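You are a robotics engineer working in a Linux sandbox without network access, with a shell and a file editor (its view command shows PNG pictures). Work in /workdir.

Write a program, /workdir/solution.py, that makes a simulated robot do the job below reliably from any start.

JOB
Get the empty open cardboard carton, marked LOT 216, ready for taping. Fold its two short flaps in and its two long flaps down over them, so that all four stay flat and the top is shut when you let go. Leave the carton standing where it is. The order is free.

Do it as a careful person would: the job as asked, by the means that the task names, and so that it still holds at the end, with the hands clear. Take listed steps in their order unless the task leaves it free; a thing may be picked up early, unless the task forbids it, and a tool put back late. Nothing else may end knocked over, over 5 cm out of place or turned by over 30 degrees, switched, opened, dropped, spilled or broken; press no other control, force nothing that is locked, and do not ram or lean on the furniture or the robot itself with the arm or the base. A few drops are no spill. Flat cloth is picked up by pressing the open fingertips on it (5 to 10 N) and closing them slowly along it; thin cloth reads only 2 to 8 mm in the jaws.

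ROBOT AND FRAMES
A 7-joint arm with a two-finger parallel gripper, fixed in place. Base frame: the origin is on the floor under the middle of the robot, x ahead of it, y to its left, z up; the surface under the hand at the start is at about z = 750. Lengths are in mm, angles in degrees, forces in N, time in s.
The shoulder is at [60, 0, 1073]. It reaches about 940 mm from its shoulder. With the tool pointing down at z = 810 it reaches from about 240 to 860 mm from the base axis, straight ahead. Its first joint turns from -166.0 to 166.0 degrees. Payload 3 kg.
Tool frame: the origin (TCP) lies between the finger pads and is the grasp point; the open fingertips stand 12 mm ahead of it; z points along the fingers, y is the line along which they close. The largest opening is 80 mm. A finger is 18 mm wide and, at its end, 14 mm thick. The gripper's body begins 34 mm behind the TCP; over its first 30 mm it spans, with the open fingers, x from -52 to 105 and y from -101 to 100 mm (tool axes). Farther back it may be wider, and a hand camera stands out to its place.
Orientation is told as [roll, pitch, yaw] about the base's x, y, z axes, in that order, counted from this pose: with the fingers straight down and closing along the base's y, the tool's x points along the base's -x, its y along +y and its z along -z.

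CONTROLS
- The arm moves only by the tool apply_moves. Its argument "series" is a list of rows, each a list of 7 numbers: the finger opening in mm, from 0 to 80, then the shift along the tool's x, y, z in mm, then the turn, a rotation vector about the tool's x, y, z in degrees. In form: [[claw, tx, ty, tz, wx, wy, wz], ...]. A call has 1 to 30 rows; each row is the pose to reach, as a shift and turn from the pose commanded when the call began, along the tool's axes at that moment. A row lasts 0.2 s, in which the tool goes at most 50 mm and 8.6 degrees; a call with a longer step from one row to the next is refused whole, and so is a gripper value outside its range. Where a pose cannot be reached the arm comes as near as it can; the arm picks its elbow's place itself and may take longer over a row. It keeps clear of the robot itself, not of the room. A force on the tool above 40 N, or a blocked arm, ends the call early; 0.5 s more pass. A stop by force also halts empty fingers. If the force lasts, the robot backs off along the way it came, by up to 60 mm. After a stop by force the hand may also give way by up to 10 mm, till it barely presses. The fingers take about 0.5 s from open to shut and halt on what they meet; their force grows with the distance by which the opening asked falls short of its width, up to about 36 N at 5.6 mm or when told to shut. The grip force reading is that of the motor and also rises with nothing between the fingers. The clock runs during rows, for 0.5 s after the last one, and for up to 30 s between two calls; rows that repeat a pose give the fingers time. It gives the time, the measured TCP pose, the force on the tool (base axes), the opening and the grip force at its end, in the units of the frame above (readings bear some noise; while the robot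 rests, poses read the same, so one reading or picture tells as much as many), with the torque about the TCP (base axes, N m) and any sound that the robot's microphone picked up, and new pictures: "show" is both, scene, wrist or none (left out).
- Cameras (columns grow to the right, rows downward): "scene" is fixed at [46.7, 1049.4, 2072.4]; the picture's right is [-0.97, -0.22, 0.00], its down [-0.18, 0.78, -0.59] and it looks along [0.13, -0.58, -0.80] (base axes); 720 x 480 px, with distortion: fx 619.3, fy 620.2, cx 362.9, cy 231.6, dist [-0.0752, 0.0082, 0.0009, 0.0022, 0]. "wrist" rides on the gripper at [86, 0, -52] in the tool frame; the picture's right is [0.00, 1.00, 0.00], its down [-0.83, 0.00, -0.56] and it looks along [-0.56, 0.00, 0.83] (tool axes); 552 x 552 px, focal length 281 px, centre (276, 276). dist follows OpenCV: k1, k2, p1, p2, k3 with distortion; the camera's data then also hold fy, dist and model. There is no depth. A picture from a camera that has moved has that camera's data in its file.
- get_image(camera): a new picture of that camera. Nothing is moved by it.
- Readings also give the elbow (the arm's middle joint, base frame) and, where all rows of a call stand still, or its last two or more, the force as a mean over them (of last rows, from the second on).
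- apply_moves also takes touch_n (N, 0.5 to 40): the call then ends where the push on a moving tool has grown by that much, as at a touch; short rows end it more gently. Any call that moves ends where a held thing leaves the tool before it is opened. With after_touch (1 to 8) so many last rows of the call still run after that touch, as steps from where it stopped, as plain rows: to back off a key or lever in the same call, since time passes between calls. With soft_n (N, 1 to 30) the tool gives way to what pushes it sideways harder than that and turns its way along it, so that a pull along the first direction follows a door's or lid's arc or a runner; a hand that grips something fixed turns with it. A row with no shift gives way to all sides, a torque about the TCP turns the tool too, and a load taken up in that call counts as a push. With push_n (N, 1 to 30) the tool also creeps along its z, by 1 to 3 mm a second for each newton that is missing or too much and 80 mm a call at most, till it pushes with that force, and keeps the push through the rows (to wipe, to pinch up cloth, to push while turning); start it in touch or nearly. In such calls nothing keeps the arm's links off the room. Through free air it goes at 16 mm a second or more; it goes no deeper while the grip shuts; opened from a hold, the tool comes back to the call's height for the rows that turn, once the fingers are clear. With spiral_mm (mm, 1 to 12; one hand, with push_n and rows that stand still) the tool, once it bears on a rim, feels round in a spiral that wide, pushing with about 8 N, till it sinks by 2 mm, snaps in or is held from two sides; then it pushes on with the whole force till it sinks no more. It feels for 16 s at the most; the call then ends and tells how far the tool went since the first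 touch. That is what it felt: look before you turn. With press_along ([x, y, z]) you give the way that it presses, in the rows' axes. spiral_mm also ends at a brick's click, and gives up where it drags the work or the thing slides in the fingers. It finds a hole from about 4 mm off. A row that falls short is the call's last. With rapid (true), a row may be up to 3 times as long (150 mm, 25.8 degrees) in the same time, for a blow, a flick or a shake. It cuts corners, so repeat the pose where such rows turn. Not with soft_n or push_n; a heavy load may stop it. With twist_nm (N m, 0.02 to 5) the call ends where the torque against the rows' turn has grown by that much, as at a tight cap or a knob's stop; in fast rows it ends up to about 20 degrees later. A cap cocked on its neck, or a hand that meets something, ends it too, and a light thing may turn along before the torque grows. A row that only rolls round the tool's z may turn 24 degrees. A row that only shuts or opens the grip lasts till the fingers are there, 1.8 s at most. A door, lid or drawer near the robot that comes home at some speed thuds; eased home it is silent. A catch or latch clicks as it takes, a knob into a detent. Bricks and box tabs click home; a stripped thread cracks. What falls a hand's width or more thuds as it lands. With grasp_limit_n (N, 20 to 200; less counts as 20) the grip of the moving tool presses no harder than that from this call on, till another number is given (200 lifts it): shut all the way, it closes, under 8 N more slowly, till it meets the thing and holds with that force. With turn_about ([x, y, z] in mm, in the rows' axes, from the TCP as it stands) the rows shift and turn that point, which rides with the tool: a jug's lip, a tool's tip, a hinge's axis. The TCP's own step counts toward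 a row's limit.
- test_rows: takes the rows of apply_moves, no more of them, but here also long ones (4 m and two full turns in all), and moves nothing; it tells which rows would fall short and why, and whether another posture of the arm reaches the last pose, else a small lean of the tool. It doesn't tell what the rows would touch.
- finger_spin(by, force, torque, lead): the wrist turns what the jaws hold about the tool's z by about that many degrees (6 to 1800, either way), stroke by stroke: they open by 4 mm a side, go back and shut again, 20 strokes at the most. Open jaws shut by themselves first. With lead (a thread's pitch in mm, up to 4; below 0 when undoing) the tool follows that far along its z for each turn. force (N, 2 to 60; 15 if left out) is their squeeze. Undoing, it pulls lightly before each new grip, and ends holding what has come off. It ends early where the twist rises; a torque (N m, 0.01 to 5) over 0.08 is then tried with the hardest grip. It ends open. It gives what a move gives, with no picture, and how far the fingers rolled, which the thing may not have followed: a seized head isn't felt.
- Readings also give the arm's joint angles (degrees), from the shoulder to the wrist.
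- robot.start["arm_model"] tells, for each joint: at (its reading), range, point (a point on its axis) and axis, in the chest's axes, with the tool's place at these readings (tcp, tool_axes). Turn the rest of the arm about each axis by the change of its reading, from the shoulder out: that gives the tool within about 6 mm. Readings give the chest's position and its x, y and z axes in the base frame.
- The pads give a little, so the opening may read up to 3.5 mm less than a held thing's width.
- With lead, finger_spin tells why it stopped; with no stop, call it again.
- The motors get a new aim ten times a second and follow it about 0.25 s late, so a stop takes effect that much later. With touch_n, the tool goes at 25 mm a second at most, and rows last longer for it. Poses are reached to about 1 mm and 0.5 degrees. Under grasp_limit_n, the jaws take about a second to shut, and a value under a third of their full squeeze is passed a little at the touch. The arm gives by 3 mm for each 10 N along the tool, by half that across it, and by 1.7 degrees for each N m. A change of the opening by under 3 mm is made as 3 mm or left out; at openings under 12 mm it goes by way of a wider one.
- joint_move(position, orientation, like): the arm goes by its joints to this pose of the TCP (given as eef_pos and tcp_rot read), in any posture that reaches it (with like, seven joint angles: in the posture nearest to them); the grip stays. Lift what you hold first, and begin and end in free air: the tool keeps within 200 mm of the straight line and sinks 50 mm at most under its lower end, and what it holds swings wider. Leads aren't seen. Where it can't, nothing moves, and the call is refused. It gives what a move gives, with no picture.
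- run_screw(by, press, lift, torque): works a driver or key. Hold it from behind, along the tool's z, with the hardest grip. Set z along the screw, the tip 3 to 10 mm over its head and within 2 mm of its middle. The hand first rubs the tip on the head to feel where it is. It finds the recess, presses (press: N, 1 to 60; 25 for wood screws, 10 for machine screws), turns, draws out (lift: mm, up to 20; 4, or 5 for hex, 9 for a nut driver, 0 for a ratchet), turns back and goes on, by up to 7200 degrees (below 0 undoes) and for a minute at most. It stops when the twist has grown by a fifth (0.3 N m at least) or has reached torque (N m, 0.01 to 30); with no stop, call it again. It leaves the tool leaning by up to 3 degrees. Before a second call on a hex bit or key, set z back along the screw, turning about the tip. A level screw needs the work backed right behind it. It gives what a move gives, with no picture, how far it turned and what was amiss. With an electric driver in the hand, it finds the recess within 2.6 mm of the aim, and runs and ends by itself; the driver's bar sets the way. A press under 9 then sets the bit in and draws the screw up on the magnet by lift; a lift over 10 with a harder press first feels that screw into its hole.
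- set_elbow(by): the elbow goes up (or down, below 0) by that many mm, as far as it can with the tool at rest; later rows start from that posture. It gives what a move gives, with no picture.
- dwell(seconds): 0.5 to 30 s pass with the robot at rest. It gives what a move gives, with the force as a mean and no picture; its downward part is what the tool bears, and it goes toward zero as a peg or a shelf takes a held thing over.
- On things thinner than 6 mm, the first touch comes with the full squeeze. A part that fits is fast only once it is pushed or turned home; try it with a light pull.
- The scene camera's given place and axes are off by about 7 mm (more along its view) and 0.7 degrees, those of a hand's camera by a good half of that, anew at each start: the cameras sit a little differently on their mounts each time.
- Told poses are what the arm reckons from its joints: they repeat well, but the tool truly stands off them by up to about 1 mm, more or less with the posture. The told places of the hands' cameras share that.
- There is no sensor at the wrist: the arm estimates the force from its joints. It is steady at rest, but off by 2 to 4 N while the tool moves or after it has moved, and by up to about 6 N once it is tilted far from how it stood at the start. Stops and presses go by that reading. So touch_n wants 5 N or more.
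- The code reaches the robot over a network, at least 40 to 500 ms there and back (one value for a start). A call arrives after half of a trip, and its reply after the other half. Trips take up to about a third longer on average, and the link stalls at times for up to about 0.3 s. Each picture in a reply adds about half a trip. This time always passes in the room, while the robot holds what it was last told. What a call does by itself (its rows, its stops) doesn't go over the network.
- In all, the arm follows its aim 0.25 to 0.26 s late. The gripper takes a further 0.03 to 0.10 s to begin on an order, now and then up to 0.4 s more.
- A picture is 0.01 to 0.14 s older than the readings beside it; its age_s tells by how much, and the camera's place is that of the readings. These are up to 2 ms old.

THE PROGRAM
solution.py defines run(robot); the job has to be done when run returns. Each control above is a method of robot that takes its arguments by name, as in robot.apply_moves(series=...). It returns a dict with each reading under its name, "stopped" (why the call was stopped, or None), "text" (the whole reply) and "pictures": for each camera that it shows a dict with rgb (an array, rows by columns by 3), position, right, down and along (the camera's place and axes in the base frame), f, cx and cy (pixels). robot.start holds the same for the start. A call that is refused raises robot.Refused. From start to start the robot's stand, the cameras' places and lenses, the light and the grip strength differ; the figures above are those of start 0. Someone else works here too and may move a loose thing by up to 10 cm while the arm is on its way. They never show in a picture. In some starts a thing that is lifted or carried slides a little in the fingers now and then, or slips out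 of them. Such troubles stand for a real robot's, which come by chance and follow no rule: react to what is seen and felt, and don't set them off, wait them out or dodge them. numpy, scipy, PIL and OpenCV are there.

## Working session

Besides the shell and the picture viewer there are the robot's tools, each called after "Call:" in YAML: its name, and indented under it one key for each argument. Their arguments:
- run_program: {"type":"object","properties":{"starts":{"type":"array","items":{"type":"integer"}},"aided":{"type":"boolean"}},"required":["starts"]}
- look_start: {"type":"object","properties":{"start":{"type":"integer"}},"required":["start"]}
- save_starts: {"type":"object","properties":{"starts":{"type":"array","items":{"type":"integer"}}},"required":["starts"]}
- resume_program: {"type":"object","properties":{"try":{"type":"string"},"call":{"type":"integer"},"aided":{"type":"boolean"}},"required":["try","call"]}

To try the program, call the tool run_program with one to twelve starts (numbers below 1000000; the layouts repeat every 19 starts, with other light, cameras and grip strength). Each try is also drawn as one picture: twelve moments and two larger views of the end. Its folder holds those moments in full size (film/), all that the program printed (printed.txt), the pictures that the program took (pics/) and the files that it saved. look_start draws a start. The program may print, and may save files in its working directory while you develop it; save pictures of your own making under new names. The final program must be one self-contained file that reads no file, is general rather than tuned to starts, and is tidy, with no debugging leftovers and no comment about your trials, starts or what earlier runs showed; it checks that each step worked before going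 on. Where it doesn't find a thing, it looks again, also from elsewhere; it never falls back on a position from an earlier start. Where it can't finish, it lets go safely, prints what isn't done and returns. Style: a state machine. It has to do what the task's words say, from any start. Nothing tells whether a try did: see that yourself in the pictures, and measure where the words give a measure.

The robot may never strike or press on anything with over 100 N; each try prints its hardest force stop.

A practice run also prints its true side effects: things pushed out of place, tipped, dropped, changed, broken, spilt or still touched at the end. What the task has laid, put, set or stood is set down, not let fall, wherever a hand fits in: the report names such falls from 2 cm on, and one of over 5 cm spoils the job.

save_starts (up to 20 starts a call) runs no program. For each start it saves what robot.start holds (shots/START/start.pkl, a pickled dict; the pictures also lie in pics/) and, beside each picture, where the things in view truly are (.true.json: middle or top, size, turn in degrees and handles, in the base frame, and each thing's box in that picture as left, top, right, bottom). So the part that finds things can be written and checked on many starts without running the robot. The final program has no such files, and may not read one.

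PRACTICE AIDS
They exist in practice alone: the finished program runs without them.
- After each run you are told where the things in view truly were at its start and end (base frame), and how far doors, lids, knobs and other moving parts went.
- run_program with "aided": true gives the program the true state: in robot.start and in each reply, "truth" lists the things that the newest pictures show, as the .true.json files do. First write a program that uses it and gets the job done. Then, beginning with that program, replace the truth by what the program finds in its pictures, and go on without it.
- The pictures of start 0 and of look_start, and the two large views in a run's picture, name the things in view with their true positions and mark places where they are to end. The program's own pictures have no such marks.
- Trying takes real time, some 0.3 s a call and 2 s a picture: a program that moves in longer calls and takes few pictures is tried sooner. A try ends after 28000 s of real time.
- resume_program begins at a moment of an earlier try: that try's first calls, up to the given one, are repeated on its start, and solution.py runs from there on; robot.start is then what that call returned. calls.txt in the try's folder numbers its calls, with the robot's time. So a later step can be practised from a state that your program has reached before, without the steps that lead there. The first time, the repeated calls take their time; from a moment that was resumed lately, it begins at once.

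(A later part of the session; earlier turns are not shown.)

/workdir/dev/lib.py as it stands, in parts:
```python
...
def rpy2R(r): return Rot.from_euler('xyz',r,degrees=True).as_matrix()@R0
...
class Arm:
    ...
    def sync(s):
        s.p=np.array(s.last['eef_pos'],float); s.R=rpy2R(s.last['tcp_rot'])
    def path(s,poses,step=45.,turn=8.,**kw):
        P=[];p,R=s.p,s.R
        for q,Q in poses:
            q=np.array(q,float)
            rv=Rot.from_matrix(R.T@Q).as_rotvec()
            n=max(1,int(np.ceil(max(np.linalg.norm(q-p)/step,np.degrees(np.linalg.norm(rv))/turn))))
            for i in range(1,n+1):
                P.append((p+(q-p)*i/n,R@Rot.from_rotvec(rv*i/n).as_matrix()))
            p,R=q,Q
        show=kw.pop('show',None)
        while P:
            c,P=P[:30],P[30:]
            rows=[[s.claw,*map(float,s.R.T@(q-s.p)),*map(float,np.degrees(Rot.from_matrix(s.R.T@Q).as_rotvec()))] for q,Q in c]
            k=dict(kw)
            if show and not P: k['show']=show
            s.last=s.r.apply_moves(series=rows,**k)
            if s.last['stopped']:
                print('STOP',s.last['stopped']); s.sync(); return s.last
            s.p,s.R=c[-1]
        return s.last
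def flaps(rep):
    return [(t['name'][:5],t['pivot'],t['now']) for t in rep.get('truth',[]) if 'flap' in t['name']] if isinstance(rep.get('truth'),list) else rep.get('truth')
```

```bash
cd /workdir; ls runs runs/*_start2; for s in 2 3 4; do cat runs/*_start$s/printed.txt | grep -v -E '^(clock|eef|tcp|torque|grip|finger|chest|joint|elbow)'; done
```

```text
runs:
002_start0
003_start1
004_start2
004_start3
004_start4

runs/004_start2:
calls.txt
film
film.png
log.pkl
pics
printed.txt
solution.py
start 0.0 [533.7, 36.8, 1293.7] [0.0, 0.0, 0.0] [120.1, 120.1, 120.1, 120.1] [374.5 431.5] -45.0
survey0 3.1 [268.1, 325.1, 1384.1] [0.5, 0.6, -0.4] [120.1, 120.1, 120.1, 120.1] [374.5 431.5] -45.0
s+ pre 6.5 [611.4, 193.9, 1092.6] [0.2, 0.7, 0.3] [120.1, 120.1, 120.1, 120.1] [375. 431.] -45.0
STOP stopped in row 11: the force on the tool changed by as much as was asked; the commanded pose now lies on the row's line, as far along as the tool got
rim 17.4 [540.7, 265.4, 1007.8] [0.2, -0.6, 0.4] [120.1, -0.2, 120.2, 120.2] [375. 432.] -45.0
contact_force: [0.2, -0.6, 0.4]
heard: thud
stopped in row 11: the force on the tool changed by as much as was asked; the commanded pose now lies on the row's line, as far along as the tool got
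[540.8, 265.4, 1007.8] [0.3, -0.5, 0.0]
flat 21.8 [481.1, 324.9, 1010.0] [0.7, -0.1, 0.1] [120.2, -0.3, 120.2, 120.2] [375. 432.] -45.0
s+ post 25.1 [268.6, 325.2, 1383.5] [0.8, -0.4, -0.4] [120.2, -0.3, 120.2, 120.2] [374.5 431.5] -45.0
s- pre 28.4 [138.2, 669.0, 1092.2] [-0.7, -0.6, 0.1] [120.2, -0.3, 120.2, 120.2] [375. 432.] -45.0
flat 36.1 [269.3, 537.7, 1009.8] [0.4, 0.1, -0.3] [1.2, -0.4, 120.3, 120.3] [375. 432.] -45.0
s- post 39.5 [268.5, 325.3, 1383.9] [-0.4, 0.7, -0.4] [1.1, -0.4, 120.3, 120.3] [374.5 431.5] -45.0
l+ pre 42.8 [518.0, 573.9, 1181.0] [0.0, 0.9, 0.3] [1.1, -0.4, 120.3, 120.3] [375. 432.] -45.0
flat 52.3 [384.0, 440.4, 1089.2] [0.3, 0.4, -0.6] [1.1, -0.4, 120.3, 120.3] [375. 432.] -45.0
l+ post 55.4 [256.6, 314.1, 1468.1] [-0.1, 0.8, -1.4] [1.1, -0.4, 120.3, 120.3] [374.5 431.5] -45.0
l- pre 57.7 [208.9, 265.6, 1180.3] [-0.1, 0.9, -0.3] [1.1, -0.4, 120.3, 120.3] [375. 432.] -45.0
flat 67.2 [343.7, 399.8, 1088.7] [-0.5, -0.1, 0.3] [1.1, -0.4, 120.3, 120.3] [375. 432.] -45.0
l- post 70.1 [256.9, 313.7, 1468.2] [0.5, -0.5, -0.4] [1.1, -0.4, 120.3, 120.3] [374.5 431.5] -45.0
start 0.0 [194.4, 525.1, 1227.3] [0.0, 0.0, 0.0] [120.1, 120.1, 120.1, 120.1] [304. 431.] -45.0
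survey0 2.7 [198.2, 324.1, 1384.2] [0.4, -0.6, -2.1] [120.1, 120.1, 120.1, 120.1] [304.  431.5] -45.2
s+ pre 6.5 [540.3, 193.3, 1092.1] [0.0, -0.5, 0.6] [120.1, 120.1, 120.1, 120.1] [304. 431.] -45.0
STOP stopped in row 11: the force on the tool changed by as much as was asked; the commanded pose now lies on the row's line, as far along as the tool got
rim 18.1 [469.9, 264.6, 1007.8] [-0.5, -0.8, 0.5] [120.1, -0.2, 120.2, 120.2] [304. 431.] -45.0
contact_force: [-0.5, -0.8, 0.5]
heard: thud
stopped in row 11: the force on the tool changed by as much as was asked; the commanded pose now lies on the row's line, as far along as the tool got
[469.9, 264.7, 1007.8] [-0.6, -0.9, 0.1]
flat 23.1 [409.8, 325.2, 1009.7] [-0.9, -0.5, 1.1] [120.2, -0.2, 120.2, 120.2] [304. 431.] -45.0
s+ post 26.7 [198.0, 324.4, 1383.7] [0.3, -0.3, -0.6] [120.2, -0.2, 120.2, 120.2] [304.  431.5] -45.2
s- pre 30.5 [69.0, 670.0, 1093.0] [0.2, 0.2, -0.5] [120.2, -0.2, 120.2, 120.2] [304. 431.] -45.0
flat 38.6 [199.0, 539.2, 1009.9] [-1.0, -1.0, -0.1] [1.3, -0.4, 120.3, 120.3] [304. 431.] -45.0
s- post 42.1 [197.7, 324.6, 1383.7] [-1.1, -0.6, -1.5] [1.2, -0.4, 120.3, 120.3] [304.  431.5] -45.2
l+ pre 45.7 [459.5, 585.7, 1097.0] [0.2, -0.2, -0.1] [1.2, -0.4, 120.3, 120.3] [304. 431.] -45.0
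STOP stopped in row 8: the force on the tool changed by as much as was asked; the commanded pose now lies on the row's line, as far along as the tool got
flat 55.0 [325.0, 452.2, 1011.8] [-1.0, -1.0, 0.6] [-0.1, -0.5, 120.4, -0.2] [304. 431.] -45.0
l+ post 59.0 [197.6, 325.3, 1383.9] [0.3, -0.3, -0.4] [-0.1, -0.6, 120.4, -0.2] [304.  431.5] -45.2
l- pre 62.5 [149.0, 278.0, 1096.2] [-1.0, 0.5, -0.8] [-0.1, -0.6, 120.4, -0.2] [304. 431.] -45.0
STOP stopped in row 7: the force on the tool changed by as much as was asked; the commanded pose now lies on the row's line, as far along as the tool got
flat 71.8 [283.7, 411.8, 1011.9] [-0.4, -1.5, 1.4] [-0.2, -0.2] [304. 431.] -45.0
l- post 74.8 [197.8, 325.8, 1384.7] [-0.1, 0.7, -0.9] [-0.2, -0.2] [304.  431.5] -45.2
start 0.0 [35.4, 535.6, 1304.5] [0.0, 0.0, 0.0] [120.1, 120.1, 120.1, 120.1] [339.5 396. ] -44.8
survey0 3.0 [233.3, 289.2, 1383.8] [-1.1, 0.3, -0.7] [120.1, 120.1, 120.1, 120.1] [339.5 396. ] -44.8
s+ pre 7.0 [577.3, 159.3, 1092.8] [-0.4, -1.8, -0.8] [120.1, 120.1, 120.1, 120.1] [339. 396.] -45.0
STOP stopped in row 11: the force on the tool changed by as much as was asked; the commanded pose now lies on the row's line, as far along as the tool got
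rim 19.0 [506.1, 229.7, 1007.8] [-0.2, 0.2, -0.9] [120.1, -0.1, 120.2, 120.2] [339. 396.] -45.0
contact_force: [-0.2, 0.2, -0.9]
heard: thud
stopped in row 11: the force on the tool changed by as much as was asked; the commanded pose now lies on the row's line, as far along as the tool got
[506.1, 229.9, 1007.8] [-0.4, 0.4, -0.8]
flat 24.4 [446.7, 290.7, 1010.1] [-0.5, 0.2, -0.3] [120.2, -0.2, 120.2, 120.2] [339. 396.] -45.0
s+ post 28.0 [233.0, 289.2, 1383.8] [0.1, 0.3, -0.6] [120.2, -0.2, 120.2, 120.2] [339.5 396. ] -44.8
s- pre 31.8 [101.7, 632.8, 1092.8] [0.0, -0.7, -0.9] [120.2, -0.2, 120.2, 120.2] [339. 396.] -45.0
flat 40.1 [232.6, 502.2, 1010.3] [0.4, -0.7, 0.0] [1.3, -0.4, 120.3, 120.3] [339. 396.] -45.0
s- post 43.8 [233.0, 288.8, 1383.7] [0.1, 0.0, -1.8] [1.3, -0.4, 120.3, 120.3] [339.5 396. ] -44.8
l+ pre 47.6 [493.4, 551.5, 1097.4] [0.5, -0.5, 0.3] [1.3, -0.4, 120.3, 120.3] [339. 396.] -45.0
STOP stopped in row 7: the force on the tool changed by as much as was asked; the commanded pose now lies on the row's line, as far along as the tool got
flat 57.1 [359.9, 416.9, 1012.0] [-0.9, 0.0, -1.1] [-0.1, -0.5, 120.4, -0.2] [339. 396.] -45.0
l+ post 61.4 [233.7, 290.3, 1383.0] [-0.1, -0.4, -1.3] [-0.1, -0.5, 120.4, -0.2] [339.5 396. ] -44.8
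l- pre 65.0 [185.7, 240.9, 1096.4] [-0.3, -0.2, -1.0] [-0.1, -0.5, 120.4, -0.2] [339. 396.] -45.0
STOP stopped in row 8: the force on the tool changed by as much as was asked; the commanded pose now lies on the row's line, as far along as the tool got
flat 74.8 [319.6, 375.1, 1012.2] [-1.0, -1.2, 0.6] [-0.2, -0.2] [339. 396.] -45.0
l- post 78.8 [231.7, 289.3, 1383.0] [0.6, -0.6, -0.1] [-0.2, -0.2] [339.5 396. ] -44.8
```

```bash
cd /workdir; cat runs/004_start2/calls.txt; cat > dev/e4.py <<'E'
def run(robot):
    A=Arm(robot); A.claw=0
    print(robot.start['text'])
    C=np.array([374.5,431.5,994]); v=np.array([1,1,0])/2**.5; R=rpy2R([0,0,45])
    H=C+118.5*v+Z*4
    o=A.path([(H+v*100+Z*175,R),(H+v*100+Z*(86+12),R)]); print(o['text'], o['stopped']); print({k:v for k,v in o.items() if k not in('text','pictures')})
    A.sync()
    t=robot.test_rows(series=[[0,0,0,80,0,0,0]]); print(t)
    o=A.path([(H+v*100+Z*(86+12),R)]); print(o['text'], o['stopped'])
E
cat dev/lib.py dev/e4.py > solution.py
```

```text
1 3.1 s apply_moves
2 6.5 s apply_moves
3 13.0 s apply_moves
4 14.6 s apply_moves
5 17.4 s apply_moves
6 18.8 s dwell
7 20.3 s apply_moves
8 21.8 s apply_moves
9 25.1 s apply_moves
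10 28.4 s apply_moves
11 35.0 s apply_moves
12 36.1 s apply_moves
13 39.5 s apply_moves
14 42.8 s apply_moves
15 49.6 s apply_moves
16 52.3 s apply_moves
17 55.4 s apply_moves
18 57.7 s apply_moves
19 64.5 s apply_moves
20 67.2 s apply_moves
21 70.1 s apply_moves
```

Call:
resume_program:
  try: "004_start2"
  call: 13

```text
start 2: the program ran to its end; ended at 45 s after 3 calls; force stops 0; side effects: none; picture: runs/005_start2/film.png
truly, at the start (base frame, mm): short carton flap middle [188.0, 618.0, 1044.0], turned to 120.1 degrees (shut 0.0, open 120.0); short carton flap middle [562.0, 245.0, 1044.0], turned to 120.1 degrees (shut 0.0, open 120.0); long carton flap middle [270.0, 327.0, 1049.0], turned to 120.1 degrees (shut 0.0, open 120.0); long carton flap middle [479.0, 536.0, 1049.0], turned to 120.1 degrees (shut 0.0, open 120.0)
truly, at the end (base frame, mm): short carton flap middle [250.0, 556.0, 995.0], turned to 1.1 degrees (shut 0.0, open 120.0); short carton flap middle [499.0, 307.0, 993.0], turned to -0.4 degrees (shut 0.0, open 120.0); long carton flap middle [270.0, 327.0, 1049.0], turned to 120.3 degrees (shut 0.0, open 120.0); long carton flap middle [479.0, 536.0, 1049.0], turned to 120.3 degrees (shut 0.0, open 120.0); empty carton middle [375.0, 432.0, 874.0], turned -45.0 degrees; pressure roller middle [642.0, 683.0, 783.0], turned to 0.0 degrees (shut 0.0, open 360.0); used tape roll middle [721.0, 651.0, 783.0], turned -45.0 degrees; tape dispenser middle [703.0, 671.0, 783.0], turned -45.0 degrees; tape hub middle [721.0, 651.0, 776.0], turned to 0.0 degrees (shut 0.0, open 360.0); tape brake middle [753.0, 684.0, 783.0], turned to -0.0 degrees (shut 0.0, open 7.0)
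truly, parts that move: short carton flap turns from 0 (shut) to 120 (open) degrees: 120.1 at the start, 1.1 to 120.2 on the way, 1.1 at the end; short carton flap turns from 0 (shut) to 120 (open) degrees: 120.1 at the start, -0.4 to 120.1 on the way, -0.4 at the end; long carton flap turns from 0 (shut) to 120 (open) degrees: 120.1 at the start, 120.1 to 120.3 on the way, 120.3 at the end; long carton flap turns from 0 (shut) to 120 (open) degrees: 120.1 at the start, 120.1 to 120.3 on the way, 120.3 at the end; pressure roller turns from 0 (shut) to 360 (open) degrees: 0 at the start, 0 to 0 on the way, 0 at the end; tape hub turns from 0 (shut) to 360 (open) degrees: 0 at the start, 0 to 0 on the way, 0 at the end; tape brake turns from 0 (shut) to 7 (open) degrees: -0 at the start, -0 to -0 on the way, -0 at the end
clock: 39.5
eef_pos: [268.4, 325.0, 1383.9]
tcp_rot: [0.0, 0.0, 45.0]
contact_force: [-0.4, 0.7, -0.4]
torque: [-0.07, -0.09, -0.03]
grip_width: 0.0
finger_force: 16.3
joint angles: [19.7, -25.6, 24.7, 94.4, 11.0, 108.8, 0.8]
elbow: [-17.0, 9.0, 1390.0]
joints allow a turn about the tool's z of: [70.0, -220.0]
chest position: [0.1, 0.0, 1073.1]
chest axes: [[1.0, 0.0, 0.0], [0.0, 1.0, 0.0], [0.0, 0.0, 1.0]]
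clock: 42.9
eef_pos: [517.9, 574.0, 1181.4]
tcp_rot: [0.0, 0.0, 45.0]
contact_force: [1.0, 0.6, 0.3]
torque: [-0.02, 0.07, -0.05]
grip_width: 0.0
finger_force: 16.8
joint angles: [42.5, 50.1, 28.8, 28.4, -22.4, 104.1, 11.2]
elbow: [246.1, 225.0, 1220.1]
out of reach, approached as far as the arm can: row 10 (row 10: the arm is stretched; short by 19.0 mm and 0.0 degrees)
joints allow a turn about the tool's z of: [110.0, -220.0]
chest position: [0.1, 0.0, 1073.1]
chest axes: [[1.0, 0.0, 0.0], [0.0, 1.0, 0.0], [0.0, 0.0, 1.0]] None
{'stopped': None, 'clock': 42.9, 'eef_pos': [517.9, 574.0, 1181.4], 'tcp_rot': [0.0, 0.0, 45.0], 'contact_force': [1.0, 0.6, 0.3], 'torque': [-0.02, 0.07, -0.05], 'grip_width': 0.0, 'finger_force': 16.8, 'joint angles': [42.5, 50.1, 28.8, 28.4, -22.4, 104.1, 11.2], 'elbow': [246.1, 225.0, 1220.1], 'out of reach, approached as far as the arm can': 'row 10 (row 10: the arm is stretched; short by 19.0 mm and 0.0 degrees)', "joints allow a turn about the tool's z of": [110.0, -220.0], 'chest position': [0.1, 0.0, 1073.1], 'chest axes': [[1.0, 0.0, 0.0], [0.0, 1.0, 0.0], [0.0, 0.0, 1.0]]}
{'stopped': None, 'text': 'every row is in reach', 'every row is in reach': '', 'pictures': {}}
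clock: 44.6
eef_pos: [529.0, 585.6, 1096.1]
tcp_rot: [-0.1, 0.1, 45.0]
contact_force: [0.9, 1.5, -0.8]
torque: [-0.07, 0.13, -0.05]
grip_width: 0.0
finger_force: 15.9
joint angles: [35.7, 45.3, 30.2, 51.7, -21.0, 87.4, 14.0]
elbow: [258.9, 194.0, 1244.0]
joints allow a turn about the tool's z of: [110.0, -230.0]
chest position: [0.1, 0.0, 1073.1]
chest axes: [[1.0, 0.0, 0.0], [0.0, 1.0, 0.0], [0.0, 0.0, 1.0]] None
```

```bash
cd /workdir; cat > dev/mont.py <<'E'
import pickle,sys,numpy as np,cv2
L=pickle.load(open(sys.argv[1]+'/log.pkl','rb'))
cam=sys.argv[2]
ims=[]
for tag,o in L[1:10]:
    im=o['pictures'][cam]['rgb'][...,::-1].copy(); cv2.putText(im,tag,(5,20),0,.7,(0,255,255),2); ims.append(im)
while len(ims)%3: ims.append(ims[0]*0)
cv2.imwrite('/tmp/mont.png',np.vstack([np.hstack(ims[i:i+3]) for i in range(0,len(ims),3)]))
E
python3 dev/mont.py runs/004_start3 wrist
```

```text
(no output)
```

View /tmp/mont.png

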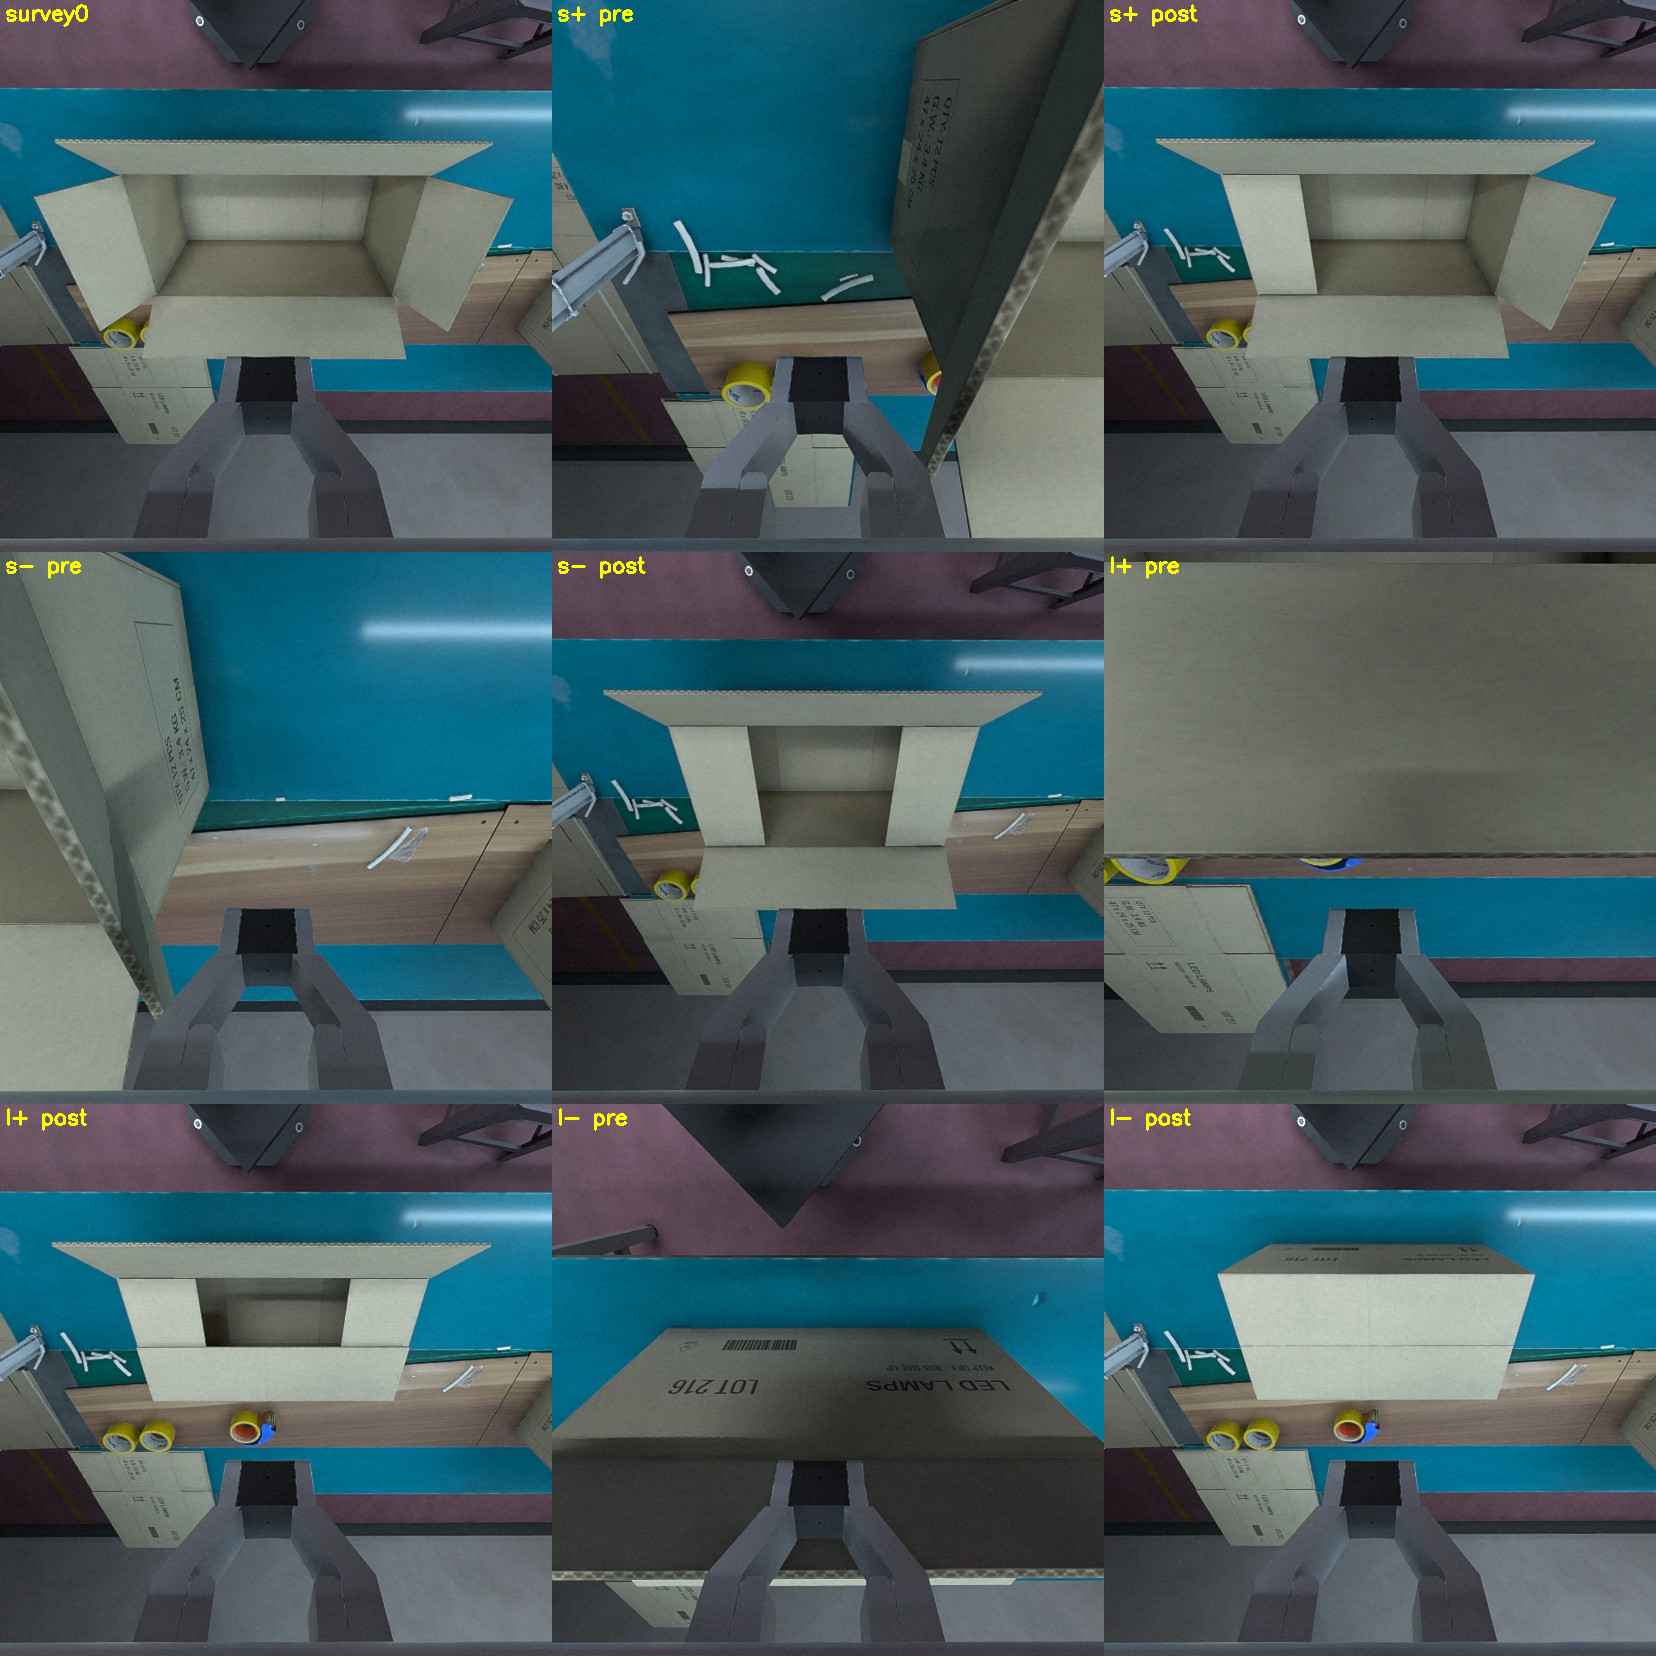

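```bash
cd /workdir; cat > dev/e5.py <<'E'
import pickle
def run(robot):
    A=Arm(robot)
    log=[]
    st={}
    def go(*a,**k):
        A.sync(); o=A.path(*a,**k)
        for key in o:
            if key.startswith('out of') or key=='heard': print('   !!',key,o[key])
        return o
    def upd(o):
        tr=o.get('truth') or []
        lo=[np.array(t['pivot']) for t in tr if t['name'].startswith('long')]
        car=[t for t in tr if t['name']=='empty carton']
        if car:
            C=np.array(car[0]['centre'][:2]+[994.]); y=np.radians(car[0]['yaw'])
        elif len(lo)==2:
            C=(lo[0]+lo[1])/2; C[2]=994; d=lo[1]-lo[0]; y=np.arctan2(d[1],d[0])-np.pi/2
        else: return
        st['C']=C; st['yaw']=y
    def rep(tag,o,save=True):
        upd(o)
        if save: log.append((tag,{k:o[k] for k in ('pictures','truth','eef_pos','tcp_rot','joint angles','elbow','grip_width')}))
    rep('start',robot.start); C0=st['C'].copy()
    def frame():
        y=st['yaw']; return st['C'],np.array([np.cos(y),np.sin(y),0]),np.array([-np.sin(y),np.cos(y),0]),rpy2R([0,0,np.degrees(y)+90])
    def survey(tag):
        C,u,v,R=frame()
        up=A.p.copy(); up[2]=max(up[2],1200)
        o=go([(up,R if A.p[2]<1200 else A.R),(C-v*130+Z*390,R)],show='both'); rep(tag,o)
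        print(tag[:2],[f[2] for f in flaps(o)],(st['C']-C0)[:2])
    A.claw=0
    survey('survey0')
    for name in ('s+','s-','l+','l-'):
        for attempt in range(3):
            C,u,v,R=frame()
            out,half,dz,h={'s+':(u,235,0,14),'s-':(-u,235,0,14),'l+':(v,118.5,4,9),'l-':(-v,118.5,4,9)}[name]
            H=C+half*out+Z*dz
            lean=20 if name=='l+' else 0
            def pose(o_,z_,a):
                th=np.radians(lean*np.clip((a-45)/75,0,1))
                Q=Rot.from_rotvec(u*th).as_matrix()@R
                return H+out*(o_+h)+Z*z_-12*Q[:,2],Q
            def arc(a):
                r=np.radians(a)
                if a>=90: return pose(-118*np.cos(r),118*np.sin(r)-16,a)
                q=96+6*a/90
                return pose(-q*np.cos(r),q*np.sin(r)+2*np.cos(r),a)
            p,Q=arc(120); p=p+out*28
            o=go([(p+Z*60,Q),(p,Q)],show='both'); rep(name+' pre',o)
            if np.linalg.norm(st['C']-C)<8: break
            print('MOVED'); survey('resurvey')
        end=(4 if name=='s+' else 6) if name[0]=='s' else 5
        o=go([arc(a) for a in (120,110,100,90,75,60,45,30,20,10,end)],step=10); 
        if name=='s+':
            go([(A.p+Z*15,R),(H+out*3+Z*(12+2+9),R)],step=30)
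            o=go([(H+out*3+Z*(12+2-9),R)],step=0.7,touch_n=5); print('rim',o['eef_pos'],o['contact_force'])
        elif name[0]=='l':
            o=go([(arc(0)[0]-Z*8,R)],step=1.5,touch_n=5); print('flat',o['eef_pos'],o['contact_force'])
        survey(name+' post')
    pickle.dump(log,open('log.pkl','wb'))
E
sed -i "s/print('STOP',s.last\['stopped'\]); //" dev/lib.py
cat dev/lib.py dev/e5.py > solution.py
```

```text
(no output)
```

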